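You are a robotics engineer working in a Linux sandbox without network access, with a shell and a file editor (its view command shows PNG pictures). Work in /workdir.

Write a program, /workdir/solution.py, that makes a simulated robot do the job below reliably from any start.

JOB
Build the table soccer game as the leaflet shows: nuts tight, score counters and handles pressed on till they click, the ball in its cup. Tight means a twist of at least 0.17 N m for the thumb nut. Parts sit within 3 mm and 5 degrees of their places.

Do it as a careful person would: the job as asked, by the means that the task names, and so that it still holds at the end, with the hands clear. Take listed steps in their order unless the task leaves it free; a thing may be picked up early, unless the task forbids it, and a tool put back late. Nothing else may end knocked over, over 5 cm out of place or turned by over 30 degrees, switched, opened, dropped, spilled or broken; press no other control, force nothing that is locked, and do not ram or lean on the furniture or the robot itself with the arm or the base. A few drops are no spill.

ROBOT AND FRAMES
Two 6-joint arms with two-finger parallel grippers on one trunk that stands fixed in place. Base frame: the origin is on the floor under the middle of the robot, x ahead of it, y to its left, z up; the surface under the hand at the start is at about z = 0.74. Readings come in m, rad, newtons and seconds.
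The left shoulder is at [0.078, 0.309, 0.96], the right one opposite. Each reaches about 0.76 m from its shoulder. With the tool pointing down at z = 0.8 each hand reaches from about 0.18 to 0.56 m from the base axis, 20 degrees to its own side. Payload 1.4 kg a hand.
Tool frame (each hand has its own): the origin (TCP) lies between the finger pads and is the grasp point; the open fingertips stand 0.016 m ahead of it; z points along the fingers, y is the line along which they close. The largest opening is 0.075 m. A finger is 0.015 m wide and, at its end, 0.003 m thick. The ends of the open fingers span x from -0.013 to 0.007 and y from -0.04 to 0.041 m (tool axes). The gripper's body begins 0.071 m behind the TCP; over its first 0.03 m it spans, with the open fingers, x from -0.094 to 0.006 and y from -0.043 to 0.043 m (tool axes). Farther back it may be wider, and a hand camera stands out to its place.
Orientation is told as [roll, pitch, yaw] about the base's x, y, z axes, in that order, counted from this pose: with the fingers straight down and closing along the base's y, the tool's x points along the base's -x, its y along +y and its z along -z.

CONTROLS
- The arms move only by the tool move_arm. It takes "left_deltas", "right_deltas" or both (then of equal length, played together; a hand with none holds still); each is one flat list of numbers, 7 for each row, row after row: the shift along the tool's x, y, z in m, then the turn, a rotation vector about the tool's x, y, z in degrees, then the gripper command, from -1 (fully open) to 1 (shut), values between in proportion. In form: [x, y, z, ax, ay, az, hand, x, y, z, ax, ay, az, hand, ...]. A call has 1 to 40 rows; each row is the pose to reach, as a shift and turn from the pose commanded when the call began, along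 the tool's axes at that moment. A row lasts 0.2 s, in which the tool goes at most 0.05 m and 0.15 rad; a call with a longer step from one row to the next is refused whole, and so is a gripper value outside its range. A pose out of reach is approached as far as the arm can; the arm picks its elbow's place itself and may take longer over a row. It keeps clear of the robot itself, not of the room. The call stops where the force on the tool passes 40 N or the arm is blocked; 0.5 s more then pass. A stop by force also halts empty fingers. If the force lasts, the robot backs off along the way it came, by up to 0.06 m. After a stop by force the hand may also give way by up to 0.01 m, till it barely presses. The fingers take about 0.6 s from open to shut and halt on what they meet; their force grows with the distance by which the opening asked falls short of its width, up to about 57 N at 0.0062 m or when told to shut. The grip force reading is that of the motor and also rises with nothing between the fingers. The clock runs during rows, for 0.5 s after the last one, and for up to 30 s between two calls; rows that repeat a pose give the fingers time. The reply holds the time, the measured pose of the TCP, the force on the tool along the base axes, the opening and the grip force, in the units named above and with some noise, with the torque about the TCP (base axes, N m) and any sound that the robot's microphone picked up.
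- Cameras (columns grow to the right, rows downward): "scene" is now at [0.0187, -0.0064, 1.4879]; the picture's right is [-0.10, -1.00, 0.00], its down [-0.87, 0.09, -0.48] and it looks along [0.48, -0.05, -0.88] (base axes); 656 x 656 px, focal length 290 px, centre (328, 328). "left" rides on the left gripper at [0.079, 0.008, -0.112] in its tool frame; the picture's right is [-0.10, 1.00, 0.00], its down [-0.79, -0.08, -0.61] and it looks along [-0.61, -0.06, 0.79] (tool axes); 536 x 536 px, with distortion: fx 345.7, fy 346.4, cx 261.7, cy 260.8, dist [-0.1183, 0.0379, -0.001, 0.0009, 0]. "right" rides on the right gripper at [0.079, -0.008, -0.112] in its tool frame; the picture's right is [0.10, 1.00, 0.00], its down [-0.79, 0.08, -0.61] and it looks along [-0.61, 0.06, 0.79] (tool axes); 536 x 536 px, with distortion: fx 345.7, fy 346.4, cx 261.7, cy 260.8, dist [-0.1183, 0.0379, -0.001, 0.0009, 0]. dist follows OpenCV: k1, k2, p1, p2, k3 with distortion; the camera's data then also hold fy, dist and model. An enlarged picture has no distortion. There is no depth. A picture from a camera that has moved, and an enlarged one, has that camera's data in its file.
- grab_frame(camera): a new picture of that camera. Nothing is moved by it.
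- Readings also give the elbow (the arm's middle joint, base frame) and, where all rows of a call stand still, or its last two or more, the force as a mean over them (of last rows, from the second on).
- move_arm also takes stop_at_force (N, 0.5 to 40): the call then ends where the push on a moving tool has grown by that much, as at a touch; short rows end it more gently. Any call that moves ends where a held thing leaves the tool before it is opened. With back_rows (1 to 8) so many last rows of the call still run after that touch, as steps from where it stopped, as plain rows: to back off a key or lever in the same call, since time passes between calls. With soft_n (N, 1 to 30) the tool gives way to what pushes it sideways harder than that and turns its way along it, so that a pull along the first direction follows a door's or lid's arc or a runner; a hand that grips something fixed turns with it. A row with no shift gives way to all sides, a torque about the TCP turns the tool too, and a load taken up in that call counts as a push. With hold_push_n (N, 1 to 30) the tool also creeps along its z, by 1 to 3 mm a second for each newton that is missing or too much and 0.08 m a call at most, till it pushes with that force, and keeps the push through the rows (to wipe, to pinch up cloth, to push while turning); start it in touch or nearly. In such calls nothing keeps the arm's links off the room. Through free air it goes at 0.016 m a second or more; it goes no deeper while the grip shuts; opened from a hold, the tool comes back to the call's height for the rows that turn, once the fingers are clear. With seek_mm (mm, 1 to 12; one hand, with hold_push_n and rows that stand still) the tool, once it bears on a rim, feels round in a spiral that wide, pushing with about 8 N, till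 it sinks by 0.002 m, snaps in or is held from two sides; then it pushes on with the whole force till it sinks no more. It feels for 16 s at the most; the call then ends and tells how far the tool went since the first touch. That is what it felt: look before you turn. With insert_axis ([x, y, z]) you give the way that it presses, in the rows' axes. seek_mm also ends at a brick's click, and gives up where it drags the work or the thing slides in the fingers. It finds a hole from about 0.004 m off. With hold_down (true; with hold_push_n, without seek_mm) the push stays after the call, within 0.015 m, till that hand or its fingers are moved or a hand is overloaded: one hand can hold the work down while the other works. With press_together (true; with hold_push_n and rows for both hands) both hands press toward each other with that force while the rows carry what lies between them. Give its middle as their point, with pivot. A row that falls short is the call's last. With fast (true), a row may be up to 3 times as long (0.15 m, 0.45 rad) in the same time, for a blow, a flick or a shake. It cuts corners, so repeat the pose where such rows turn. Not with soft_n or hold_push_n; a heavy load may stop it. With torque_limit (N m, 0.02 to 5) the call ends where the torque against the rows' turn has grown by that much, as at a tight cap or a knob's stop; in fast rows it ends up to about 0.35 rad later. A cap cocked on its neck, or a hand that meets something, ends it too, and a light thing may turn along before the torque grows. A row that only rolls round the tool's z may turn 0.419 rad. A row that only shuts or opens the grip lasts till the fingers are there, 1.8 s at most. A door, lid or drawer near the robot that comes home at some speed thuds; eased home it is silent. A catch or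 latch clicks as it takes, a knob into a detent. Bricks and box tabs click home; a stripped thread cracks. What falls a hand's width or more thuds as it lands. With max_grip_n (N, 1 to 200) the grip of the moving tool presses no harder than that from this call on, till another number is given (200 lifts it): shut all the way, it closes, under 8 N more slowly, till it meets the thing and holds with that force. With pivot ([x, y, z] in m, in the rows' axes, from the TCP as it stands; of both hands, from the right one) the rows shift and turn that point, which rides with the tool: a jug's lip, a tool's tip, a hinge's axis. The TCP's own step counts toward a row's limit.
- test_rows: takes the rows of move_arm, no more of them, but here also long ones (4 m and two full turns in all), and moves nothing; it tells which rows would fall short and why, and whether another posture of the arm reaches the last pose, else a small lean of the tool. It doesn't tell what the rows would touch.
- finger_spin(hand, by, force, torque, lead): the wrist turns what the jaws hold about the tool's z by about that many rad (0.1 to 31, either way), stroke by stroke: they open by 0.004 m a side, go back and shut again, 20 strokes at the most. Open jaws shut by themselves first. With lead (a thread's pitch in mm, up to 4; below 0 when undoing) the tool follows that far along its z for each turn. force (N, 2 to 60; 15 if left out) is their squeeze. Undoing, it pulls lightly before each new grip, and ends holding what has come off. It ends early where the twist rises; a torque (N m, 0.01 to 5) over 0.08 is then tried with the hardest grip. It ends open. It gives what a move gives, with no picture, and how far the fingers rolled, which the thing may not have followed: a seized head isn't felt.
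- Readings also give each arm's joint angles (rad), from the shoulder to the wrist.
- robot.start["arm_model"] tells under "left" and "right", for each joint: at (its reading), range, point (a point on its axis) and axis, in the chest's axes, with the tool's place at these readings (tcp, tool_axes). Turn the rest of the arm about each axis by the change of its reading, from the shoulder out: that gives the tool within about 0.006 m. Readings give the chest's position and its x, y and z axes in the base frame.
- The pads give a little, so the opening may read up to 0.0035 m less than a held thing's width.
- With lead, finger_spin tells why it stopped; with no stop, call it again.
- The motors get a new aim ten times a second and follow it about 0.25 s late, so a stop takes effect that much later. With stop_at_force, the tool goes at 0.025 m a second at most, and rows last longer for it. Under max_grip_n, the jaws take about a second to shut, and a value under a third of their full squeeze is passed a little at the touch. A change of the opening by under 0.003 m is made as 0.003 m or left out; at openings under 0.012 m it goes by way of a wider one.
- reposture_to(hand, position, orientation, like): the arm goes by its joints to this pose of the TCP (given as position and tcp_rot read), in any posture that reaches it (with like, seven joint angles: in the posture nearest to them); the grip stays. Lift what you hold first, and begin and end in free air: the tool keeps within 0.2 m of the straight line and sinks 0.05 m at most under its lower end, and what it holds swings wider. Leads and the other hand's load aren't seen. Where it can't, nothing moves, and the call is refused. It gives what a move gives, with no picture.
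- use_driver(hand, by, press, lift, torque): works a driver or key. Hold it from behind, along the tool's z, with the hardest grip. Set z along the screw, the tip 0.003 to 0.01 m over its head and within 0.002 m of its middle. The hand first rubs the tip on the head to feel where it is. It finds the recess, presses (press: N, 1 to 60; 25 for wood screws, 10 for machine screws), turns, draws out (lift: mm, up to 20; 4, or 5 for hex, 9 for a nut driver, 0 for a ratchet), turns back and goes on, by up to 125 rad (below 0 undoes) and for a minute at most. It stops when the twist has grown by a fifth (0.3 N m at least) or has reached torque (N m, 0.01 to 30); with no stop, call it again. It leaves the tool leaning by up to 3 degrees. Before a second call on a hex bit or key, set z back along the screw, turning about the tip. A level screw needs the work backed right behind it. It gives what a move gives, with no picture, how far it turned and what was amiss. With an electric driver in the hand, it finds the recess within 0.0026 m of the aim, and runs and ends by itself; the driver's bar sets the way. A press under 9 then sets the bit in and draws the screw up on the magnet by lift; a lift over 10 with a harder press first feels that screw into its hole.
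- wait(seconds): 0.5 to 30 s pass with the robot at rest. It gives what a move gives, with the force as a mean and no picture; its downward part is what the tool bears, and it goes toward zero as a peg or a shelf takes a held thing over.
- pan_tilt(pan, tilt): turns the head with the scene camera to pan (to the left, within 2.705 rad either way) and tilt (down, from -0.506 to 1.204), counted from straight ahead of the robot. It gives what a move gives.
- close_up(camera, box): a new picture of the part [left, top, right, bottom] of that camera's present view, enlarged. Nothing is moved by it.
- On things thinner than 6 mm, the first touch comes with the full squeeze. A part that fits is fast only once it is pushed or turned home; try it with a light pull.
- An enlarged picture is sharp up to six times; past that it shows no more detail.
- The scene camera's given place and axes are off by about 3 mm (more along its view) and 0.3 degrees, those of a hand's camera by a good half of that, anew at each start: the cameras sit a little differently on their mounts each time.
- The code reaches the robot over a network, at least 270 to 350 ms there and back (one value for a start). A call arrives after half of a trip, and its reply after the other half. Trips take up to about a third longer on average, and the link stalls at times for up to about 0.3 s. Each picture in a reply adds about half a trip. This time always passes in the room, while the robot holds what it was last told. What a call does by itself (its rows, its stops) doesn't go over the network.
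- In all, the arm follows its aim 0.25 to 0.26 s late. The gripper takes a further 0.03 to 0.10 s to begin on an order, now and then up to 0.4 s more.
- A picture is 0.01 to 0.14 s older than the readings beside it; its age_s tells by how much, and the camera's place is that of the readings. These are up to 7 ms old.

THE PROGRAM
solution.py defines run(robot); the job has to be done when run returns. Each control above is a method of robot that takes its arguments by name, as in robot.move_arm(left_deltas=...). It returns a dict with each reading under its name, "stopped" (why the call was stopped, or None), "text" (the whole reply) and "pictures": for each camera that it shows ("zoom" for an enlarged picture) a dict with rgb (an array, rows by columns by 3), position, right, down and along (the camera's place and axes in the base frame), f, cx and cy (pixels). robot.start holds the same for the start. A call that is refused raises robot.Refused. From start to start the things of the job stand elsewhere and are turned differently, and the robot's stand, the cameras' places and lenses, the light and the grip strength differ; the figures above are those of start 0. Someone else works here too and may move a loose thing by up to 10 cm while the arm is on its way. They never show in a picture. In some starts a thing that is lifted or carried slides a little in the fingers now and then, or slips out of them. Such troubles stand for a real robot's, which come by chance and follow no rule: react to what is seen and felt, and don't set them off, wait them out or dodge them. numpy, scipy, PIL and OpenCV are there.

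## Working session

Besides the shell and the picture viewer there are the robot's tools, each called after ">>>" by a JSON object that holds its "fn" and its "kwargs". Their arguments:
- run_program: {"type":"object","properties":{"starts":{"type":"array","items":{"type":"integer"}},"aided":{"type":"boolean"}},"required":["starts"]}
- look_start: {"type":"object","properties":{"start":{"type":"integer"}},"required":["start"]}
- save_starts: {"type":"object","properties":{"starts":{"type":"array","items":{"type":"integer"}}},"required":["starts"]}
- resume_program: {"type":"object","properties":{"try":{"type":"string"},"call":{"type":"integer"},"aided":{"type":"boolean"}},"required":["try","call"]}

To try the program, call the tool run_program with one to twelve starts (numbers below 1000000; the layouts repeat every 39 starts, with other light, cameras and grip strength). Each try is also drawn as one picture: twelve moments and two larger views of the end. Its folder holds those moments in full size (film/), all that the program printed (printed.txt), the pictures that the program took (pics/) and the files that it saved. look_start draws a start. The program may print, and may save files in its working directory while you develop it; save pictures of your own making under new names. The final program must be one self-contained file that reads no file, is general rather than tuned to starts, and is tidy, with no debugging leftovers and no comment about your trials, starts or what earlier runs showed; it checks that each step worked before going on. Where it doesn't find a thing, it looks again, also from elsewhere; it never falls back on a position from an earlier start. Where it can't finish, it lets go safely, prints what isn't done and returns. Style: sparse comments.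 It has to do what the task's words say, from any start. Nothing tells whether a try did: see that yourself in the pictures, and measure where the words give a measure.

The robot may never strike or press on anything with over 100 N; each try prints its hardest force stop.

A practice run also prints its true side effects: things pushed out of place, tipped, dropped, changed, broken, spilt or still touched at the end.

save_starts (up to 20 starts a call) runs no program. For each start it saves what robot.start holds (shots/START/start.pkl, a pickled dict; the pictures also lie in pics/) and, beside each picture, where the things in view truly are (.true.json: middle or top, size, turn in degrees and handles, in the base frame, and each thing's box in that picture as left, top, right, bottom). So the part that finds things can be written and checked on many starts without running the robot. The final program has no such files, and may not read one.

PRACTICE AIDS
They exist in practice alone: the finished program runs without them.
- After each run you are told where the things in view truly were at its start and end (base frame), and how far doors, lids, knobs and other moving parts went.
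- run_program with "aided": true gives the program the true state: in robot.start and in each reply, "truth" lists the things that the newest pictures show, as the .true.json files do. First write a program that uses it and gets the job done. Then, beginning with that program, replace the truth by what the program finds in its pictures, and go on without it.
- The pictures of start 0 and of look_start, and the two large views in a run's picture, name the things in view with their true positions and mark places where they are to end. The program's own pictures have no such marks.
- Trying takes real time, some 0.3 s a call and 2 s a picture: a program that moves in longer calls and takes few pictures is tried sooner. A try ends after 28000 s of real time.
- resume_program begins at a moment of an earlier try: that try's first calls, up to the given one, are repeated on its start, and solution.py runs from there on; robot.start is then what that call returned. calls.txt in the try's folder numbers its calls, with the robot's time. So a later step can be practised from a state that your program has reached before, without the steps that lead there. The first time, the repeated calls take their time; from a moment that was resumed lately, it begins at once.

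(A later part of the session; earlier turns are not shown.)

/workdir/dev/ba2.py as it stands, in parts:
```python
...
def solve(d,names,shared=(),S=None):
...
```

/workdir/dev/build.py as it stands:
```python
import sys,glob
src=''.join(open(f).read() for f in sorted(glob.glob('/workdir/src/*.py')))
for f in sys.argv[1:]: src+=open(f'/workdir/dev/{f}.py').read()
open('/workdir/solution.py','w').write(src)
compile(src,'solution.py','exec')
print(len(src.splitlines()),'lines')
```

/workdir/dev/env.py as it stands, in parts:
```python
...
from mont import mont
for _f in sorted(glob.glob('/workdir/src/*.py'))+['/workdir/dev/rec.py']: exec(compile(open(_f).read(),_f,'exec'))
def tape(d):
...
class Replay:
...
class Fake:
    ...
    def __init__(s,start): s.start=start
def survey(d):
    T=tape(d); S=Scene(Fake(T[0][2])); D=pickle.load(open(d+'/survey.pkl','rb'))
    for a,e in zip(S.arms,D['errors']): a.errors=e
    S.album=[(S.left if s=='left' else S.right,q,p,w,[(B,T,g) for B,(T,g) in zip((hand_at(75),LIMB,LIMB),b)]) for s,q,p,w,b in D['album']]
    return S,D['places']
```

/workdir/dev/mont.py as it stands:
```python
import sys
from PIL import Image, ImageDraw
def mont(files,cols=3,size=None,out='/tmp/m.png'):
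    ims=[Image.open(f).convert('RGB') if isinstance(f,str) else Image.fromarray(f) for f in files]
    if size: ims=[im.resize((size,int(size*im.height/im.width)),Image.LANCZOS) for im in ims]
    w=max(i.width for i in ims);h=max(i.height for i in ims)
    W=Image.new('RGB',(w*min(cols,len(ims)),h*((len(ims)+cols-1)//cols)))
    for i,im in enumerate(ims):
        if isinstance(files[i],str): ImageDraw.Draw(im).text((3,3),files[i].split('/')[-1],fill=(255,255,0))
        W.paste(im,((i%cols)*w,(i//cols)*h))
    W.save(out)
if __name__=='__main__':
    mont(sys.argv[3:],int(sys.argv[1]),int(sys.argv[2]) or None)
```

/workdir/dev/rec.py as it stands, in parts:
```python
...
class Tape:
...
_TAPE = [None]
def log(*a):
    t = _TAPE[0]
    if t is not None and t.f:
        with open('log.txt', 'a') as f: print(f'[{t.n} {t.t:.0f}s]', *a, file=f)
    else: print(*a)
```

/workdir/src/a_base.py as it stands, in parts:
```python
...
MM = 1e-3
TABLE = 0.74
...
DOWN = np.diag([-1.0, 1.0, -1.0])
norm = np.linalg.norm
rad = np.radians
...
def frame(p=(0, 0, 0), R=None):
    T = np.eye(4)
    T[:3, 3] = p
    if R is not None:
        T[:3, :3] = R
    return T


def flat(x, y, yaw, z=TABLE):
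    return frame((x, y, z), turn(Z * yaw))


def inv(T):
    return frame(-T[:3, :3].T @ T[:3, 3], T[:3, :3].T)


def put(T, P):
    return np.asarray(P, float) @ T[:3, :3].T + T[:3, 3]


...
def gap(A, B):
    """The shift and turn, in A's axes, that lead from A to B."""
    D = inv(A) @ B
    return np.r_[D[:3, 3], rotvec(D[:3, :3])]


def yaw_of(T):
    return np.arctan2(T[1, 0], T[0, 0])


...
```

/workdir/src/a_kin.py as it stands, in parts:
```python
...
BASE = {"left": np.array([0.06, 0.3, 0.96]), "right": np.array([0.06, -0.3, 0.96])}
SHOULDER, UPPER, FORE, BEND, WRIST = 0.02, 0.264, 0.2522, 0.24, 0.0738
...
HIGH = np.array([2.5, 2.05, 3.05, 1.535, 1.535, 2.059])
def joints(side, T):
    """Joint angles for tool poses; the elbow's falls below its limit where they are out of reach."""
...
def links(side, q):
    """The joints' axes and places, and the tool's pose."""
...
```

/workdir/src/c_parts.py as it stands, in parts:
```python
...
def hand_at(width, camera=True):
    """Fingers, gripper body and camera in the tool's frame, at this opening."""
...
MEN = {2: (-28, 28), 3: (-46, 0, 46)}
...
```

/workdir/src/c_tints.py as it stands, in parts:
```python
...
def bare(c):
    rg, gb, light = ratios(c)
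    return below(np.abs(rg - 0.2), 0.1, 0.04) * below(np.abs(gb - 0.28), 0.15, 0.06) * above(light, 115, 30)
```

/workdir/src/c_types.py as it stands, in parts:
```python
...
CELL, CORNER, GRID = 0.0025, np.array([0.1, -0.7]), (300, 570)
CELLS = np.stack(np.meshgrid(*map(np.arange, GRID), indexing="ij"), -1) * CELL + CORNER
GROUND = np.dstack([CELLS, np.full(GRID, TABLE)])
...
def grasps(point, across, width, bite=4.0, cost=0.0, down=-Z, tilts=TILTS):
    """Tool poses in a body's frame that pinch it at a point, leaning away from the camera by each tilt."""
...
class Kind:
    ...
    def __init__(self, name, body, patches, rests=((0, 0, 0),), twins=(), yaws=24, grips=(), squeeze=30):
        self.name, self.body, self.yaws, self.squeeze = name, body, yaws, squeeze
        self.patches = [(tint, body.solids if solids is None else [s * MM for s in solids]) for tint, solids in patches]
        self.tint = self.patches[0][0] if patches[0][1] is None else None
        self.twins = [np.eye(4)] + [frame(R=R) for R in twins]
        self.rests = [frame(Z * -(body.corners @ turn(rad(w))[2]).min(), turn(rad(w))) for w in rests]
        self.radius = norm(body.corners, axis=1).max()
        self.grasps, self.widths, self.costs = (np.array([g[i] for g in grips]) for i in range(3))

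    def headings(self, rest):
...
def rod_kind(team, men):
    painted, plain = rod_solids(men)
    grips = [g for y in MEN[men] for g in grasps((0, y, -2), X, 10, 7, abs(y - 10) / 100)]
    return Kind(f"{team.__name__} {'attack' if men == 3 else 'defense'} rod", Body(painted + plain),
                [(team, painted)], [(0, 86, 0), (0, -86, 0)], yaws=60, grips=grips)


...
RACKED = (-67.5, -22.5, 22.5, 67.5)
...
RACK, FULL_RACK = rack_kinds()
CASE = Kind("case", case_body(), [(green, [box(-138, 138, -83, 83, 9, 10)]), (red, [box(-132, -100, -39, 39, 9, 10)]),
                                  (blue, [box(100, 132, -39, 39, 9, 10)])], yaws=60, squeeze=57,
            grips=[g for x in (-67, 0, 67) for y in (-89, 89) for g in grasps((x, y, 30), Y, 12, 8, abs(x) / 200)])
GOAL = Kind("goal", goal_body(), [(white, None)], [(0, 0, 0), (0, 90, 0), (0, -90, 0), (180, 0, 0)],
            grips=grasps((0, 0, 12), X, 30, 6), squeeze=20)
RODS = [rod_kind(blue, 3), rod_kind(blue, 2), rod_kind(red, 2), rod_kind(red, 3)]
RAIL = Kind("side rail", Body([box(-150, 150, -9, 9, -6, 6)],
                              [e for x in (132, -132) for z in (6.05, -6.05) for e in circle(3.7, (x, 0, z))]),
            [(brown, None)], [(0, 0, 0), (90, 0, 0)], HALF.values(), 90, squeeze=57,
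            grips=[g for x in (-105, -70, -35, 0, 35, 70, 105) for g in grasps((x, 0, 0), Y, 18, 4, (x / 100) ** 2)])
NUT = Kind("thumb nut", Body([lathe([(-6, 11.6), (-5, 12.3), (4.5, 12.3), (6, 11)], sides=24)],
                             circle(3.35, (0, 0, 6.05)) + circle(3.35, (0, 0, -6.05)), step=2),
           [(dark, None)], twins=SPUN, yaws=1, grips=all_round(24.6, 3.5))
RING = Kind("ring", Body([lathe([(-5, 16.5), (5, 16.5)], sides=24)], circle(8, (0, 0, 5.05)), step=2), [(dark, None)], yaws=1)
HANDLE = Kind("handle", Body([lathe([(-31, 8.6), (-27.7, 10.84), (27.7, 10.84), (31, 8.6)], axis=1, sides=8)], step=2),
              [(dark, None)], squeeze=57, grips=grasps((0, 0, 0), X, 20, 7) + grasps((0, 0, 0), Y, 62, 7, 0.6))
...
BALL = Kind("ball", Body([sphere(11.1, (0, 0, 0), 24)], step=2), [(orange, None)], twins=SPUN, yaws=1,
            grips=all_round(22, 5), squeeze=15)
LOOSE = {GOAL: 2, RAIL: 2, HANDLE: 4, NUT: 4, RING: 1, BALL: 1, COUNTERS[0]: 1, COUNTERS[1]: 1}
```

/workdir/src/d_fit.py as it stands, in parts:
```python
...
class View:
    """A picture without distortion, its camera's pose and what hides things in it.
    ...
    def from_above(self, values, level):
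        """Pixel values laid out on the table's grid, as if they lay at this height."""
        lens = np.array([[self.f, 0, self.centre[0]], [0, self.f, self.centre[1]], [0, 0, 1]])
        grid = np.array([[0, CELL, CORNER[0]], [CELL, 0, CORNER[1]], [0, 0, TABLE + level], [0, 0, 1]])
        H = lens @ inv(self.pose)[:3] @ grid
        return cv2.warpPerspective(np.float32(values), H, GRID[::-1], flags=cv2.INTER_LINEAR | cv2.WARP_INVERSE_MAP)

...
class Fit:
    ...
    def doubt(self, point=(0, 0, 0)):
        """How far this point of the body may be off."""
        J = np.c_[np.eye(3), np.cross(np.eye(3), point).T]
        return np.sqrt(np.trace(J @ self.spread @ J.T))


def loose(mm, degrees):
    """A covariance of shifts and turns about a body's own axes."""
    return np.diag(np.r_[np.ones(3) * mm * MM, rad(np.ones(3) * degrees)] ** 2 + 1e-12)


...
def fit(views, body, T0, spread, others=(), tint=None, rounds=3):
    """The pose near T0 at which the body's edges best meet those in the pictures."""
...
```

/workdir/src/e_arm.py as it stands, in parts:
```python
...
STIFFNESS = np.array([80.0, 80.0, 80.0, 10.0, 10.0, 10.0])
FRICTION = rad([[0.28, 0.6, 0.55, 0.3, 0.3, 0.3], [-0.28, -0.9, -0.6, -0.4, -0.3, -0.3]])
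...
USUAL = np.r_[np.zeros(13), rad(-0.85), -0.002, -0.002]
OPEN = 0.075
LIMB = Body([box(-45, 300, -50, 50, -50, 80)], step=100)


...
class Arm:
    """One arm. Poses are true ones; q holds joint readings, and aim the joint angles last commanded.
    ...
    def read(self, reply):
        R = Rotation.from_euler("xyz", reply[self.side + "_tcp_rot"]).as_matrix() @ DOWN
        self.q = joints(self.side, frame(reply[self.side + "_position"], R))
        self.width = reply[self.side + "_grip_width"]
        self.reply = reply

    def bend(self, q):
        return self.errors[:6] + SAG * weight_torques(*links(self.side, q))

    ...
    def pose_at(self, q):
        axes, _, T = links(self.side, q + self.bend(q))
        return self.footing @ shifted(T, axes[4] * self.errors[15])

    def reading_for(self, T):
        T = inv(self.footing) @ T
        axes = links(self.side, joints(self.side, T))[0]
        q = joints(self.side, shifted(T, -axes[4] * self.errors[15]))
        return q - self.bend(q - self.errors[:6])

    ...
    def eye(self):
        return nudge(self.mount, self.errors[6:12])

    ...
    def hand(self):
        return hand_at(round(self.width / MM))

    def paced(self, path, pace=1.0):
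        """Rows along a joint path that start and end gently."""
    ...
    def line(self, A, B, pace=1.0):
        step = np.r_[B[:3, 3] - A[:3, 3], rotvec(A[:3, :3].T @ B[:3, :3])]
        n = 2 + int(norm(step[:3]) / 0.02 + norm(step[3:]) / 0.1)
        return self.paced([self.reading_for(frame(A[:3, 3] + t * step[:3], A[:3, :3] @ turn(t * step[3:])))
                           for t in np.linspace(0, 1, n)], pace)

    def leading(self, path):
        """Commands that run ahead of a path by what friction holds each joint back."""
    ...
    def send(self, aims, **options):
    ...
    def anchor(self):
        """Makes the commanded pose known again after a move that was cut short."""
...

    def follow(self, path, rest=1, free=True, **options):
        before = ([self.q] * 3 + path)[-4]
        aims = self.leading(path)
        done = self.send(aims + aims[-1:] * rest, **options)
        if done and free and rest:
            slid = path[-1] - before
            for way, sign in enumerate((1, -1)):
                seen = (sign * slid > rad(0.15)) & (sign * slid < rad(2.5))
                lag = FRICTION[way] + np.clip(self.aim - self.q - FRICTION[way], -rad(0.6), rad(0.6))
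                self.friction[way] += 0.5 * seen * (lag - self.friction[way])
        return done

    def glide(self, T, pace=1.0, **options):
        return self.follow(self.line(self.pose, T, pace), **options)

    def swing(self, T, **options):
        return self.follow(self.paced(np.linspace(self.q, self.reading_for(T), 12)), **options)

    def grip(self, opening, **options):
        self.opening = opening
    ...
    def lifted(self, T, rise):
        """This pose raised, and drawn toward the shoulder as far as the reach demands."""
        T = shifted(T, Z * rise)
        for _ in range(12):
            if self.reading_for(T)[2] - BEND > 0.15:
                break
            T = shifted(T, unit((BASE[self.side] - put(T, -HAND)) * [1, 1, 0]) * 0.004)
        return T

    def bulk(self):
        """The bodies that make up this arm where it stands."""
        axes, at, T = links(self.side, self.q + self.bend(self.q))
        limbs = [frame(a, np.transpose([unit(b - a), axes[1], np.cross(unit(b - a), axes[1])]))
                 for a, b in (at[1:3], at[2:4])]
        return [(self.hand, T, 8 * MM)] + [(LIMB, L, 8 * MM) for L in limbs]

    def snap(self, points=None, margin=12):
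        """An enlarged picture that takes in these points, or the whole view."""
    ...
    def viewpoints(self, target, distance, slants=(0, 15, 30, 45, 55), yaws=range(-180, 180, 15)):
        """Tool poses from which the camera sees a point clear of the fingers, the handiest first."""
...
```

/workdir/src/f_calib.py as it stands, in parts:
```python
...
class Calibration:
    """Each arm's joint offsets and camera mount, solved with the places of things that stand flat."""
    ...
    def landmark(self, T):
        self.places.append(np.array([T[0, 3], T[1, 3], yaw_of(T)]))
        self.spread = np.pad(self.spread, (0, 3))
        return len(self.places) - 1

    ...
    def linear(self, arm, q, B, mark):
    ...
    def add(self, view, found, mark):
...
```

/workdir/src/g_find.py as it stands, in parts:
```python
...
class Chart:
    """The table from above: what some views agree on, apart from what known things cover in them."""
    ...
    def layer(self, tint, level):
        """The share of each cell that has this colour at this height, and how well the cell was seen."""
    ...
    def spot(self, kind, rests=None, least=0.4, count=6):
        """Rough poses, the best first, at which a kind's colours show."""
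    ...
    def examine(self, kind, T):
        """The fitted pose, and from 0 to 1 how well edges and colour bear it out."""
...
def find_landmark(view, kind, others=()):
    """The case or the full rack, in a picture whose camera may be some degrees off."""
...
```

```bash
cd /workdir && python3 - <<'E'
p='src/c_types.py'; s=open(p).read()
s=s.replace("grips = [g for y in MEN[men] for g in grasps((0, y, -2), X, 10, 7, abs(y - 10) / 100)]",
"grips = [g for y in MEN[men] for g in grasps((0, y, 0), X, 10, 4, abs(y - 10) / 100)] + grasps((0, 120, 0), X, 6, 4, 1.2)")
s=s.replace('''        self.grasps, self.widths, self.costs = (np.array([g[i] for g in grips]) for i in range(3))
''','''        grips = [g for g in grips if hand_at(round(g[1] / MM) + 1).distance(put(inv(g[0]), body.p)).min() > 0]
        self.grasps, self.widths, self.costs = (np.array([g[i] for g in grips]) for i in range(3))

    def settled(self, T):
        """The nearest pose in which it lies on the table."""
        rest = max((rest @ S for rest in self.rests for S in self.twins), key=lambda rest: rest[2, :3] @ T[2, :3])
        R = T[:3, :3] @ rest[:3, :3].T
        return flat(*T[:2, 3], np.arctan2(R[1, 0] - R[0, 1], R[0, 0] + R[1, 1])) @ rest
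''')
open(p,'w').write(s)
p='src/e_arm.py'; s=open(p).read()
a=s.index('    def follow('); b=s.index('    def glide(')
s=s[:a]+'''    def effort(self, q, force):
        """How far the commands must lie beyond a posture for the fingertips to exert this force."""
        axes, at, T = links(self.side, q + self.bend(q))
        return np.sum(np.cross(put(T, PAD) - at, force) * axes, 1) / STIFFNESS

    def follow(self, path, rest=1, free=True, **options):
        before = ([self.q] * 3 + path)[-4]
        aims = self.leading(path)
        done = self.send(aims + aims[-1:] * rest, **options)
        if done and free and rest:
            slid = path[-1] - before
            for way, sign in enumerate((1, -1)):
                seen = (sign * slid > rad(0.15)) & (sign * slid < rad(2.5))
                lag = FRICTION[way] + np.clip(self.aim - self.q - FRICTION[way], -rad(0.6), rad(0.6))
                self.friction[way] += 0.3 * seen * (lag - self.friction[way])
        return done

    def ramp(self, aim, rows=3, **options):
        """Shifts the commands evenly, in at least so many rows."""
        rows = max(rows, int(np.abs(aim - self.aim).max() / 0.04) + 1)
        return self.send(list(np.linspace(self.aim, aim, rows + 1)[1:]), **options)

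    def relax(self):
        self.ramp(self.q, 2)

'''+s[b:]
s=s.replace("OPEN = 0.075\n","OPEN = 0.075\nPAD = np.array([-0.005, 0, 0.012])\n")
s=s.replace('''        for _ in range(12):
            if self.reading_for(T)[2] - BEND > 0.15:
                break
''','''        for _ in range(20):
            q = self.reading_for(T)
            if q[2] - BEND > 0.15 and q[3] < HIGH[3] - 0.02:
                break
''')
s=s.replace("    def swing(self, T, **options):\n        return self.follow(self.paced(np.linspace(self.q, self.reading_for(T), 12)), **options)\n\n","")
open(p,'w').write(s)
E
cat > src/h_scene.py <<'E'
# ---------------------------------------------------------------- the scene

CRUISE = TABLE + 0.105
PARK = {"left": frame((0.28, 0.42, 0.97), DOWN), "right": frame((0.28, -0.42, 0.97), DOWN)}
REACH = np.minimum(*(norm(CELLS - base[:2], axis=2) for base in BASE.values()))


class Trouble(Exception):
    pass


def cells(P):
    return tuple(np.moveaxis(np.clip(np.rint((P[..., :2] - CORNER) / CELL).astype(int), 0, np.array(GRID) - 1), -1, 0))


def footprint(bodies):
    mask = np.zeros(GRID, np.uint8)
    for body, T, *_ in bodies:
        cv2.fillConvexPoly(mask, cv2.convexHull(np.int32((put(T, body.corners)[:, 1::-1] - CORNER[::-1]) / CELL + 0.5)), 1)
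    return mask > 0


def distance_from(mask):
    return cv2.distanceTransform(np.uint8(~mask), cv2.DIST_L2, 5) * CELL


class Thing:
    """A body whose pose is kept relative to what carries it: a hand, another thing or nothing."""

    def __init__(self, kind, pose, base=None):
        self.kind, self.body = kind, kind.body
        self.move(pose, base)
        self.faced = kind not in (GOAL, HANDLE)

    def move(self, pose, base=None):
        self.base, self.local = base, pose if base is None else inv(base.pose) @ pose

    @property
    def pose(self):
        return self.local if self.base is None else self.base.pose @ self.local

    def box(self, margin=0.0):
        return put(self.pose, list(itertools.product(*zip(self.body.low - margin, self.body.high + margin))))


class Room:
    """What a hand or a part could run into."""

    def __init__(self, things, heights):
        self.things, self.heights = [(t.body, inv(t.pose), t.box(0.02)) for t in things], heights
        self.points = np.concatenate([put(t.pose, t.body.p) for t in things])

    def around(self, body, T):
        """The clearance of a body, up to 0.02 m, from all but the table."""
        P = put(T, np.r_[body.p, body.corners])
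        tall = self.heights[cells(P)]
        least = np.min(P[:, 2] - TABLE - tall, initial=0.02, where=tall > 0)
        for other, back, bounds in self.things:
            near = P[np.all((P > bounds.min(0)) & (P < bounds.max(0)), 1)]
            if len(near):
                least = min(least, other.distance(put(back, near)).min())
        near = put(inv(T), self.points[self.points[:, 2] > P[:, 2].min() - 0.01])
        near = near[np.all((near > body.low - 0.02) & (near < body.high + 0.02), 1)]
        return min(least, body.distance(near).min()) if len(near) else least


class Scene:
    """What is known of the table, and the ways to move over it and learn more."""

    def __init__(self, robot):
        self.arms = self.left, self.right = Arm(robot, "left"), Arm(robot, "right")
        self.calibration = Calibration(self.arms)
        self.things, self.album = [], []
        self.table = (CELLS[..., 0] > 0.15) & (np.abs(CELLS[..., 1]) < 0.62)
        self.heights = np.float32((CELLS[..., 0] > 0.7) | (CELLS[..., 1] > 0.52)) * 0.22

    def other(self, arm):
        return self.right if arm is self.left else self.left

    def bodies(self, *but):
        return [(thing.body, thing.pose, 2 * MM) for thing in self.things if thing not in but]

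    def room(self, *but):
        return Room([thing for thing in self.things if thing not in but], self.heights)

    def look(self, arm, points=None):
        picture = arm.snap(points)
        screens = [(hand_at(round(arm.width / MM), False), arm.pose, 2 * MM), *self.other(arm).bulk()]
        view = View(picture, arm.pose @ arm.eye, screens, self.bodies())
        view.arm, view.q = arm, arm.q
        return view

    def headroom(self, T, points):
        """How far these points of the tool stay above the cruising height and above all that is tall."""
        P = put(T, points)
        return (P[:, 2] - np.maximum(CRUISE, TABLE + self.heights[cells(P)] + 0.02)).min()

    def travel(self, arm, T, rest=2):
        """Up, across and down to a pose, with the other arm out of the way."""
        if T is not PARK[arm.side]:
            self.park(self.other(arm))
        load = [put(thing.local, thing.body.p[::5]) for thing in self.things if thing.base is arm]
        points = np.concatenate([arm.hand.corners, arm.hand.p[::3], *load])

        def raised(T):
            return arm.lifted(T, max(-self.headroom(T, points), 0))

        if not arm.exact:
            arm.glide(raised(arm.pose))
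            arm.anchor()
        A, A2, B2 = arm.pose, raised(arm.pose), raised(T)
        path = arm.paced([arm.reading_for(raised(arm.pose_at(q))) for q in np.linspace(*map(arm.reading_for, (A2, B2)), 12)])
        if norm(gap(A, A2)) > 0.003:
            path = arm.line(A, A2) + path
        if norm(gap(T, B2)) > 0.003:
            path += arm.line(B2, T)
        if not arm.follow(path, rest=rest):
            raise Trouble("a move was cut short")

    def park(self, arm):
        if norm(gap(arm.pose, PARK[arm.side])[:3]) > 0.05:
            self.travel(arm, PARK[arm.side], rest=0)

    # ------------------------------------------------------------ the first survey

    def discover(self, arm, kind, places):
        """Looks for a landmark from here, and then over each of these places."""
        for place in [None, *places]:
            if place is not None:
                self.travel(arm, arm.viewpoints(np.array([*place, TABLE]), 0.36, (15, 30))[0])
            view = self.look(arm)
            self.album.append(view)
            found = find_landmark(view, kind)
            if found.score > 0.6 and found.count > 250:
                thing = Thing(kind, found.pose)
                thing.mark = self.calibration.landmark(found.pose)
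                self.things.append(thing)
                self.sighted(view, found, thing)
                return thing
        raise Trouble(f"the {kind.name} was not found")

    def sighted(self, view, found, landmark):
        self.calibration.add(view, found, landmark.mark)
        for thing in self.things:
            thing.move(self.calibration.pose(thing.mark))
        for view in self.album:
            view.pose = view.arm.pose_at(view.q) @ view.arm.eye

    def calibrate(self, arm, count):
        """Looks at the landmarks from the postures that tell most about the arm's errors."""
        calibration, done = self.calibration, []
        for _ in range(count):
            offers = []
            for thing, (distance, x) in itertools.product(self.things, ((0.25, -0.08), (0.3, 0.04), (0.38, 0), (0.45, 0))):
                for T in arm.viewpoints(thing.pose[:3, 3] + [x, 0, 0.03], distance, (0, 20, 40, 55), range(-180, 180, 30)):
                    q = arm.reading_for(T)
                    if self.headroom(T, arm.hand.corners) > 0.03 and all(np.abs(q - p).max() > 0.35 for p in done):
                        A, noise = calibration.linear(arm, q, thing.pose, thing.mark)
                        news = np.linalg.solve(noise + loose(0.3, 0.1), A @ calibration.spread @ A.T)
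                        offers.append((np.linalg.slogdet(np.eye(6) + news)[1] - 0.6 * np.abs(q - arm.q).max(), T, thing))
            if not offers:
                return
            _, T, thing = max(offers, key=lambda offer: offer[0])
            self.travel(arm, T)
            done.append(arm.q)
            view = self.look(arm)
            self.album.append(view)
            found = fit([view], thing.body, thing.pose, calibration.doubt(view, thing.pose, thing.mark))
            if found.score < 0.62:
                found = max(found, find_landmark(view, thing.kind), key=lambda f: f.score)
            if found.score > 0.6 and found.count > 150:
                self.sighted(view, found, thing)

    def sweep(self, arm, wanted, most, before=(), distance=0.31):
        """Yields views that between them cover the wanted cells, as far as this arm can see them."""
        def covered(eye):
            q = put(inv(eye), P)
            far, (x, y) = norm(q, axis=1), q[:, :2].T / np.abs(q[:, 2])
            return (q[:, 2] > 0) & (np.abs(x) < 0.7) & (y > -0.72) & (y < -0.08) & (far < 0.47) & (eye[2, 3] - TABLE > 0.62 * far)

        P = GROUND[::8, ::8][wanted[::8, ::8]]
        enough = min(12, 0.15 * len(P))
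        for view in before:
            P = P[~covered(view.pose)]
        targets = np.unique(np.round(P / 0.1), axis=0) * [0.1, 0.1, 0] + Z * TABLE
        T = np.array([T for p in targets for T in arm.viewpoints(p, distance, (5, 25, 40), range(-180, 180, 45))
                      if self.headroom(T, arm.hand.corners) > 0.01])
        covers = np.array([covered(t @ arm.eye) for t in T])
        for _ in range(most if len(T) else 0):
            best = np.argmax(covers.sum(1) / (1.5 + np.abs(joints(arm.side, T) - arm.q).max(1)))
            if covers[best].sum() <= enough:
                return
            arm.opening = OPEN
            self.travel(arm, T[best])
            covers = covers[:, ~covers[best]]
            yield self.look(arm)

    def survey(self):
        wanted = self.table & (REACH < 0.76)
        self.park(self.left)
        self.case = self.discover(self.right, CASE, [(0.45, -0.15), (0.45, -0.35), (0.45, 0)])
        self.calibrate(self.right, 7)
        self.album += self.sweep(self.right, wanted & (CELLS[..., 1] < 0), 8, self.album)
        self.park(self.right)
        rack = self.discover(self.left, FULL_RACK, [(0.42, 0.42), (0.58, 0.42), (0.45, 0.2)])
        self.calibrate(self.left, 9)
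        self.album += self.sweep(self.left, wanted, 8, self.album)
        self.rack = Thing(RACK, rack.pose)
        self.things = [self.case, self.rack]
        self.things += [Thing(kind, rack.pose @ frame(np.array([x, 0, 45]) * MM), self.rack) for kind, x in zip(RODS, RACKED)]
        chart = Chart(self.album, self.bodies())
        self.map_table(chart)
        self.collect(chart, LOOSE, [0])
        self.map_heights(chart)

    def map_table(self, chart):
        clear = cv2.morphologyEx(np.uint8(chart.layer(bare, 0.0)[0] > 0.8), cv2.MORPH_OPEN, np.ones((7, 7)))
        taken = footprint(self.bodies())
        labels = cv2.connectedComponents(clear | (distance_from(taken) < 0.015), connectivity=4)[1]
        top = np.isin(labels, labels[taken]) & (clear > 0)
        self.table = cv2.fillConvexPoly(np.zeros(GRID, np.uint8), cv2.convexHull(np.argwhere(top)[:, ::-1].copy()), 1) > 0

    def map_heights(self, chart):
        """Carves the space over unexplained cells wherever a view looked through it at the bare table."""
        solid = self.table & (chart.layer(bare, 0.0)[0] < 0.5) & (distance_from(footprint(self.bodies())) > 0.03)
        through = [np.float32(bare(view.image) * free > 0.7) for view, free in zip(chart.views, chart.free)]
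        through = [cv2.erode(mask, np.ones((5, 5))) for mask in through]
        heights = np.zeros(GRID, np.float32)
        for level in np.arange(0.02, 0.25, 0.02):
            for view, mask in zip(chart.views, through):
                if view.pose[2, 3] > TABLE + level + 0.03:
                    ahead = (GROUND + Z * level - view.pose[:3, 3]) @ view.pose[:3, 2] > 0.03
                    solid &= ~(ahead & (view.from_above(mask, level) > 0.9))
            heights[cv2.morphologyEx(np.uint8(solid), cv2.MORPH_OPEN, np.ones((5, 5))) > 0] = level + 0.02
        self.heights = cv2.dilate(heights, np.ones((7, 7)))

    def collect(self, chart, wanted, rests=None):
        """Adds, of each kind, up to so many things that the chart shows and that are not yet known."""
        offers, added = [], []
        allowed = distance_from(self.table) < 0.01
        for kind, count in wanted.items():
            for likeness, T in chart.spot(kind, rests, count=count + 16):
                if allowed[cells(T[:3, 3])] and self.heights[cells(T[:3, 3])] < 0.3:
                    found, overlap = chart.examine(kind, T)
                    if found.score > 0.3 and overlap > 0.5:
                        offers.append((likeness * found.score * overlap, Thing(kind, kind.settled(found.pose))))
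        for worth, thing in sorted(offers, key=lambda offer: -offer[0]):
            own = footprint([(thing.body, thing.pose)])
            shared = (own & footprint([(t.body, t.pose) for t in added])).sum() / own.sum()
            if worth > 0.12 and shared < 0.25 and sum(t.kind is thing.kind for t in added) < wanted[thing.kind]:
                added.append(thing)
                log("found", thing.kind.name, thing.pose[:2, 3] * 1000, round(np.degrees(yaw_of(thing.pose))), round(worth, 2))
        self.things += added
        return added


E
cat > dev/ck.py <<'E'


# ======================== dev checkpoints
import os, sys
def _named():
    g = globals(); out = {}
    for k in [*LOOSE, *RODS, CASE, RACK]: out['K' + k.name] = k; out['B' + k.name] = k.body
    out['KFULL'] = FULL_RACK; out['BFULL'] = FULL_RACK.body
    for n in ('Thing', 'Scene', 'Arm', 'Calibration', 'View', 'Body', 'Hands', 'Planner', 'Job', 'Seat'):
        if n in g: out['C' + n] = g[n]
    return out
def save_state(S, name, album=False):
    ids = {id(v): k for k, v in _named().items()}; ids[id(S.left.robot)] = 'robot'
    class P(pickle.Pickler):
        def persistent_id(s, o): return ids.get(id(o))
    keep = S.album
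    if not album: S.album = []
    with open(name, 'wb') as f: P(f).dump(S.__dict__)
    S.album = keep
def load_state(S, robot, name):
    names = dict(_named(), robot=robot)
    class U(pickle.Unpickler):
        def persistent_load(s, k): return names[k]
    S.__dict__.update(U(open(name, 'rb')).load()); return S
def checkpoint(S, album=False):
    t = _TAPE[0]
    if t.f: save_state(S, f'state{t.n + getattr(t, "n0", 0):04d}.pkl', album); log('CHECKPOINT', t.n + getattr(t, 'n0', 0))
E
cat > dev/x3.py <<'E'
def run(robot):
    robot = Tape(robot)
    S = Scene(robot); S.survey(); checkpoint(S, True)
E
python3 - <<'E'
p='/workdir/dev/env.py'; s=open(p).read()
s=s.replace("['/workdir/dev/rec.py']","['/workdir/dev/rec.py','/workdir/dev/ck.py']")
s=s[:s.index('def survey(d)')]+'''def state(f,cls=None):
    cls=cls or globals().get('Job',Scene); return load_state(cls.__new__(cls),Fake(None),f if f[0]=='/' else '/workdir/runs/'+f)
def up(m,k=1.2): return cv2.resize(np.ascontiguousarray(np.uint8(np.clip(m,0,255))[::-1,::-1]),None,fx=k,fy=k)
def topview(S,k=1.2):
    im=np.zeros(GRID+(3,)); im[S.table]=(90,80,60); im[...,0]+=S.heights*650
    for t in S.things: im[footprint([(t.body,t.pose)])]={CASE:(0,120,0),RACK:(120,90,0),GOAL:(255,255,255),RAIL:(200,0,200),NUT:(0,255,255),HANDLE:(0,0,0),BALL:(255,200,0),RING:(150,150,150)}.get(t.kind,(255,60,60) if 'red' in t.kind.name else (60,60,255))
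    return up(im,k)
'''
open(p,'w').write(s)
E
python3 dev/build.py rec ck x3 && cd dev && OMP_NUM_THREADS=1 python3 -c "
import time; t=time.time()
from env import *
print(time.time()-t,[(k.name,len(k.grasps)) for k in [*LOOSE,*RODS,CASE]])"; cat ../runs/013_start0/calls.txt | head -5
```

```text
1352 lines
2.2615466117858887 [('goal', 22), ('side rail', 154), ('handle', 44), ('thumb nut', 264), ('ring', 0), ('ball', 264), ('red score counter', 93), ('blue score counter', 93), ('blue attack rod', 84), ('blue defense rod', 63), ('red defense rod', 63), ('red attack rod', 84), ('case', 92)]
1 0.2 s close_up
2 2.4 s reposture_to
3 6.6 s move_arm
4 6.9 s close_up
5 11.4 s move_arm
```

>>> {"fn": "run_program", "kwargs": {"starts": [0,1,5,8]}}

```text
start 0: the program crashed; ended at 149 s after 67 calls; force stops 0; side effects: none; picture: runs/016_start0/film.png
truly, at the start (base frame, m): soccer game case middle [0.509, -0.195, 0.781], turned -90.0 degrees; red defense rod middle [0.52, 0.379, 0.776], turned -87.0 degrees; blue attack rod middle [0.514, 0.289, 0.776], turned -95.0 degrees; red attack rod middle [0.524, 0.424, 0.776], turned -95.0 degrees; blue defense rod middle [0.517, 0.334, 0.776], turned -87.0 degrees; goal middle [0.298, -0.094, 0.76], turned 92.0 degrees; side rail middle [0.505, -0.058, 0.746], turned -95.0 degrees; goal middle [0.376, -0.514, 0.76], turned 162.0 degrees; side rail middle [0.504, -0.417, 0.746], turned -93.0 degrees; rod handle middle [0.347, 0.053, 0.75], turned 179.0 degrees; thumb nut middle [0.551, 0.213, 0.746], turned 43.0 degrees; rod handle middle [0.39, 0.025, 0.75], turned 0.0 degrees; thumb nut middle [0.473, 0.196, 0.746], turned -85.0 degrees; rod handle middle [0.468, 0.054, 0.75], turned -172.0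 degrees; thumb nut middle [0.299, 0.194, 0.746], turned 44.0 degrees; rod handle middle [0.51, 0.025, 0.75], turned 0.0 degrees
truly, at the end (base frame, m): soccer game case middle [0.509, -0.195, 0.781], turned -90.0 degrees; red defense rod middle [0.52, 0.379, 0.776], turned -87.0 degrees; blue attack rod middle [0.514, 0.289, 0.776], turned -95.0 degrees; red attack rod middle [0.524, 0.424, 0.776], turned -95.0 degrees; blue defense rod middle [0.517, 0.334, 0.776], turned -87.0 degrees; goal middle [0.298, -0.094, 0.76], turned 92.0 degrees; side rail middle [0.505, -0.058, 0.746], turned -95.0 degrees; goal middle [0.376, -0.514, 0.76], turned 162.0 degrees; side rail middle [0.504, -0.417, 0.746], turned -93.0 degrees; small ball middle [0.631, -0.369, 0.751], turned -8.0 degrees; rod handle middle [0.347, 0.053, 0.75], turned 179.0 degrees; thumb nut middle [0.551, 0.213, 0.746], turned 43.0 degrees; rod handle middle [0.39, 0.025, 0.75], turned 0.0 degrees; thumb nut middle [0.473, 0.196, 0.746], turned -85.0 degrees; rod handle middle [0.468, 0.054, 0.75], turned -172.0 degrees; thumb nut middle [0.299, 0.194, 0.746], turned 44.0 degrees
Traceback (most recent call last):
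  File "solution.py", line 1352, in run
    S = Scene(robot); S.survey(); checkpoint(S, True)
                                  ~~~~~~~~~~^^^^^^^^^
  File "solution.py", line 1349, in checkpoint
    if t.f: save_state(S, f'state{t.n + getattr(t, "n0", 0):04d}.pkl', album); log('CHECKPOINT', t.n + getattr(t, 'n0', 0))
                                  ~~~~^~~~~~~~~~~~~~~~~~~~~
TypeError: unsupported operand type(s) for +: 'int' and 'function'

start 1: the program crashed; ended at 138 s after 63 calls; force stops 0; side effects: none; picture: runs/016_start1/film.png
truly, at the start (base frame, m): soccer game case middle [0.501, -0.101, 0.781], turned -88.0 degrees; red defense rod middle [0.441, 0.47, 0.776], turned -137.0 degrees; blue attack rod middle [0.466, 0.383, 0.776], turned -138.0 degrees; red attack rod middle [0.428, 0.513, 0.776], turned -138.0 degrees; blue defense rod middle [0.453, 0.427, 0.776], turned -137.0 degrees; goal middle [0.304, -0.313, 0.76], turned -34.0 degrees; side rail middle [0.441, 0.275, 0.746], turned -90.0 degrees; goal middle [0.393, -0.292, 0.76], turned -99.0 degrees; side rail middle [0.471, -0.404, 0.746], turned 102.0 degrees; small ball middle [0.279, -0.142, 0.751], turned 128.0 degrees; rod handle middle [0.297, 0.061, 0.75], turned 164.0 degrees; thumb nut middle [0.288, 0.146, 0.746], turned 56.0 degrees; rod handle middle [0.375, 0.158, 0.75], turned -6.0 degrees; thumb nut middle [0.527, 0.2, 0.746], turned 167.0 degrees; rod handle middle [0.444, 0.108, 0.75], turned -162.0 degrees; thumb nut middle [0.648, 0.205, 0.746], turned -88.0 degrees
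truly, at the end (base frame, m): soccer game case middle [0.501, -0.101, 0.781], turned -88.0 degrees; red defense rod middle [0.441, 0.47, 0.776], turned -137.0 degrees; blue attack rod middle [0.466, 0.383, 0.776], turned -138.0 degrees; red attack rod middle [0.428, 0.513, 0.776], turned -138.0 degrees; blue defense rod middle [0.453, 0.427, 0.776], turned -137.0 degrees; goal middle [0.304, -0.313, 0.76], turned -34.0 degrees; side rail middle [0.441, 0.275, 0.746], turned -90.0 degrees; goal middle [0.393, -0.292, 0.76], turned -99.0 degrees; side rail middle [0.471, -0.404, 0.746], turned 102.0 degrees; small ball middle [0.279, -0.142, 0.751], turned 128.0 degrees; rod handle middle [0.375, 0.158, 0.75], turned -6.0 degrees; thumb nut middle [0.527, 0.2, 0.746], turned 167.0 degrees; rod handle middle [0.444, 0.108, 0.75], turned -162.0 degrees; thumb nut middle [0.648, 0.205, 0.746], turned -88.0 degrees; rod handle middle [0.507, 0.062, 0.75], turned 20.0 degrees; thumb nut middle [0.432, 0.205, 0.746], turned 173.0 degrees
Traceback (most recent call last):
  File "solution.py", line 1352, in run
    S = Scene(robot); S.survey(); checkpoint(S, True)
                                  ~~~~~~~~~~^^^^^^^^^
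  File "solution.py", line 1349, in checkpoint
    if t.f: save_state(S, f'state{t.n + getattr(t, "n0", 0):04d}.pkl', album); log('CHECKPOINT', t.n + getattr(t, 'n0', 0))
                                  ~~~~^~~~~~~~~~~~~~~~~~~~~
TypeError: unsupported operand type(s) for +: 'int' and 'function'

start 5: the program crashed; ended at 155 s after 66 calls; force stops 0; side effects: none; picture: runs/016_start5/film.png
truly, at the start (base frame, m): soccer game case middle [0.462, -0.141, 0.781], turned -92.0 degrees; red defense rod middle [0.402, 0.457, 0.776], turned -82.0 degrees; blue attack rod middle [0.39, 0.368, 0.776], turned -92.0 degrees; red attack rod middle [0.407, 0.502, 0.776], turned -92.0 degrees; blue defense rod middle [0.396, 0.412, 0.776], turned -82.0 degrees; goal middle [0.309, -0.321, 0.76], turned -96.0 degrees; side rail middle [0.628, 0.219, 0.746], turned -93.0 degrees; goal middle [0.366, -0.296, 0.76], turned -92.0 degrees; side rail middle [0.432, -0.43, 0.746], turned 101.0 degrees; small ball middle [0.505, -0.326, 0.751], turned -94.0 degrees; rod handle middle [0.258, 0.059, 0.75], turned 160.0 degrees; thumb nut middle [0.329, 0.24, 0.746], turned -158.0 degrees; rod handle middle [0.347, 0.062, 0.75], turned 23.0 degrees; thumb nut middle [0.662, 0.082, 0.746], turned -108.0 degrees; rod handle middle [0.417, 0.128, 0.75], turned 174.0 degrees; thumb nut middle [0.409, 0.204, 0.746], turned 10.0 degrees
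truly, at the end (base frame, m): soccer game case middle [0.462, -0.141, 0.781], turned -92.0 degrees; red defense rod middle [0.402, 0.457, 0.776], turned -82.0 degrees; blue attack rod middle [0.39, 0.368, 0.776], turned -92.0 degrees; red attack rod middle [0.407, 0.502, 0.776], turned -92.0 degrees; blue defense rod middle [0.396, 0.412, 0.776], turned -82.0 degrees; goal middle [0.309, -0.321, 0.76], turned -96.0 degrees; side rail middle [0.628, 0.219, 0.746], turned -93.0 degrees; goal middle [0.366, -0.296, 0.76], turned -92.0 degrees; side rail middle [0.432, -0.43, 0.746], turned 101.0 degrees; small ball middle [0.505, -0.326, 0.751], turned -94.0 degrees; rod handle middle [0.258, 0.059, 0.75], turned 160.0 degrees; thumb nut middle [0.329, 0.24, 0.746], turned -158.0 degrees; rod handle middle [0.347, 0.062, 0.75], turned 23.0 degrees; thumb nut middle [0.662, 0.082, 0.746], turned -108.0 degrees; rod handle middle [0.417, 0.128, 0.75], turned 174.0 degrees; thumb nut middle [0.409, 0.204, 0.746], turned 10.0 degrees
Traceback (most recent call last):
  File "solution.py", line 1352, in run
    S = Scene(robot); S.survey(); checkpoint(S, True)
                                  ~~~~~~~~~~^^^^^^^^^
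  File "solution.py", line 1349, in checkpoint
    if t.f: save_state(S, f'state{t.n + getattr(t, "n0", 0):04d}.pkl', album); log('CHECKPOINT', t.n + getattr(t, 'n0', 0))
                                  ~~~~^~~~~~~~~~~~~~~~~~~~~
TypeError: unsupported operand type(s) for +: 'int' and 'function'

start 8: the program crashed; ended at 152 s after 66 calls; force stops 0; side effects: none; picture: runs/016_start8/film.png
truly, at the start (base frame, m): soccer game case middle [0.468, -0.149, 0.781], turned -88.0 degrees; red defense rod middle [0.456, 0.432, 0.776], turned -137.0 degrees; blue attack rod middle [0.484, 0.347, 0.776], turned -137.0 degrees; red attack rod middle [0.442, 0.475, 0.776], turned -137.0 degrees; blue defense rod middle [0.47, 0.39, 0.776], turned -137.0 degrees; goal middle [0.253, -0.159, 0.76], turned 83.0 degrees; side rail middle [0.435, 0.175, 0.746], turned -106.0 degrees; goal middle [0.528, -0.34, 0.76], turned 35.0 degrees; side rail middle [0.45, -0.435, 0.746], turned 83.0 degrees; small ball middle [0.34, -0.353, 0.751], turned -102.0 degrees; rod handle middle [0.285, 0.057, 0.75], turned -159.0 degrees; thumb nut middle [0.559, 0.001, 0.746], turned -71.0 degrees; rod handle middle [0.34, 0.075, 0.75], turned 0.0 degrees; thumb nut middle [0.344, -0.001, 0.746], turned -173.0 degrees; rod handle middle [0.404, 0.043, 0.75], turned -163.0 degrees; thumb nut middle [0.243, 0.141, 0.746], turned 106.0 degrees
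truly, at the end (base frame, m): soccer game case middle [0.468, -0.149, 0.781], turned -88.0 degrees; red defense rod middle [0.456, 0.432, 0.776], turned -137.0 degrees; blue attack rod middle [0.484, 0.347, 0.776], turned -137.0 degrees; red attack rod middle [0.442, 0.475, 0.776], turned -137.0 degrees; blue defense rod middle [0.47, 0.39, 0.776], turned -137.0 degrees; goal middle [0.253, -0.159, 0.76], turned 83.0 degrees; side rail middle [0.435, 0.175, 0.746], turned -106.0 degrees; goal middle [0.528, -0.34, 0.76], turned 35.0 degrees; side rail middle [0.45, -0.435, 0.746], turned 83.0 degrees; small ball middle [0.34, -0.353, 0.751], turned -102.0 degrees; rod handle middle [0.285, 0.057, 0.75], turned -159.0 degrees; thumb nut middle [0.559, 0.001, 0.746], turned -71.0 degrees; rod handle middle [0.34, 0.075, 0.75], turned 0.0 degrees; rod handle middle [0.404, 0.043, 0.75], turned -163.0 degrees; thumb nut middle [0.243, 0.141, 0.746], turned 106.0 degrees; rod handle middle [0.457, 0.062, 0.75], turned -4.0 degrees
Traceback (most recent call last):
  File "solution.py", line 1352, in run
    S = Scene(robot); S.survey(); checkpoint(S, True)
                                  ~~~~~~~~~~^^^^^^^^^
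  File "solution.py", line 1349, in checkpoint
    if t.f: save_state(S, f'state{t.n + getattr(t, "n0", 0):04d}.pkl', album); log('CHECKPOINT', t.n + getattr(t, 'n0', 0))
                                  ~~~~^~~~~~~~~~~~~~~~~~~~~
TypeError: unsupported operand type(s) for +: 'int' and 'function'
```

```bash
cd /workdir && python3 - <<'E'
p='dev/ck.py'; s=open(p).read()
s=s[:s.index('def checkpoint')]+'''def checkpoint(S, album=False):
    t = _TAPE[0]
    save_state(S, f'state{t.n:04d}.pkl', album); log('CHECKPOINT', t.n)
'''
open(p,'w').write(s)
E
cat > dev/rp.py <<'E'
# replay a run with the current sources: rp.py RUN main
from env import *
os.chdir('/workdir/runs/'+sys.argv[1])
exec(open(f'/workdir/dev/{sys.argv[2]}.py').read())
try: run(Replay('.'))
except End: print('end of tape')
E
cd dev; for k in 0 1 5 8; do OMP_NUM_THREADS=1 python3 rp.py 016_start$k x3 | awk '{printf "%s | ", $0} END {print ""}' | sed 's/found //g; s/  */ /g' ; done; OMP_NUM_THREADS=1 python3 -c "
from env import *
mont([topview(state(f)) for f in sorted(glob.glob('/workdir/runs/016*/state*'))],2)"
```

```text
ring [ 499.5 -367.28] 0 0.45 | goal [289.88 -95.61] -178 0.44 | handle [339.86 49.1 ] -1 0.43 | thumb nut [465.29 191.27] 0 0.38 | thumb nut [543.42 207.23] 0 0.38 | handle [380.74 20.8 ] -1 0.37 | side rail [496.78 -62.51] 175 0.37 | handle [502.17 20.43] 0 0.36 | blue score counter [340.59 162.28] 8 0.35 | goal [ 364.3 -516.25] 71 0.35 | thumb nut [291.54 186.82] 0 0.3 | side rail [ 492.58 -421.11] 176 0.28 | handle [460.5 50.31] 8 0.25 | red score counter [634.04 23.92] 29 0.24 | thumb nut [426.56 128.65] 0 0.2 | ball [ 618.13 -370.34] 0 0.17 | CHECKPOINT 67 | 
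goal [ 294.79 -328.53] 53 0.44 | thumb nut [450.55 185.08] 0 0.44 | thumb nut [543.62 175.67] 0 0.43 | side rail [ 461.08 -424.54] 10 0.42 | handle [391.14 141.21] -8 0.4 | ring [ 502.98 -288.3 ] 0 0.38 | side rail [466.6 258.28] 179 0.37 | red score counter [647.39 59.19] 166 0.35 | blue score counter [414.13 31.95] -91 0.34 | thumb nut [303.04 132.45] 0 0.32 | handle [308.13 45.86] 162 0.25 | handle [458.07 87.02] 15 0.23 | handle [516.08 35.51] 16 0.23 | ball [ 277.32 -155.81] 0 0.21 | thumb nut [663.13 173.84] 0 0.19 | goal [ 385.43 -310.73] 168 0.17 | CHECKPOINT 63 | 
handle [485.26 106.11] 9 0.6 | thumb nut [662.22 71.39] 0 0.56 | thumb nut [ 245.91 -106.64] 0 0.55 | side rail [630.5 213.59] 176 0.5 | handle [419.25 122.6 ] 173 0.49 | handle [347.61 59.1 ] 22 0.47 | thumb nut [412.17 200.97] 0 0.47 | thumb nut [332.95 238.14] 0 0.42 | goal [ 357.48 -297.97] -3 0.4 | handle [259.36 57.83] 159 0.39 | ring [ 449.26 -320.3 ] 0 0.38 | red score counter [572.48 91.21] -70 0.36 | goal [ 299.04 -319.24] 171 0.34 | blue score counter [457.88 -14.7 ] 102 0.34 | side rail [ 417.6 -433.44] 9 0.34 | ball [ 494.78 -328.17] 0 0.14 | CHECKPOINT 66 | 
handle [343.69 75.08] 0 0.57 | handle [288.44 56.64] 21 0.49 | thumb nut [246.4 141.94] 0 0.49 | side rail [443.86 173.1 ] 164 0.45 | thumb nut [347.41 -2.72] 0 0.44 | ring [ 460.34 -315.89] 0 0.44 | thumb nut [562.35 1.47] 0 0.44 | handle [460.49 63.89] -4 0.43 | thumb nut [638.18 248.51] 0 0.43 | goal [ 529.18 -340.38] -56 0.4 | handle [407.81 42.45] 16 0.4 | goal [ 254.71 -159.18] 172 0.39 | side rail [ 450.22 -437.78] 172 0.36 | ball [ 340.14 -351.69] 0 0.27 | red score counter [539.99 58.36] 84 0.26 | blue score counter [624.77 64.08] 24 0.24 | CHECKPOINT 66 | 
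```

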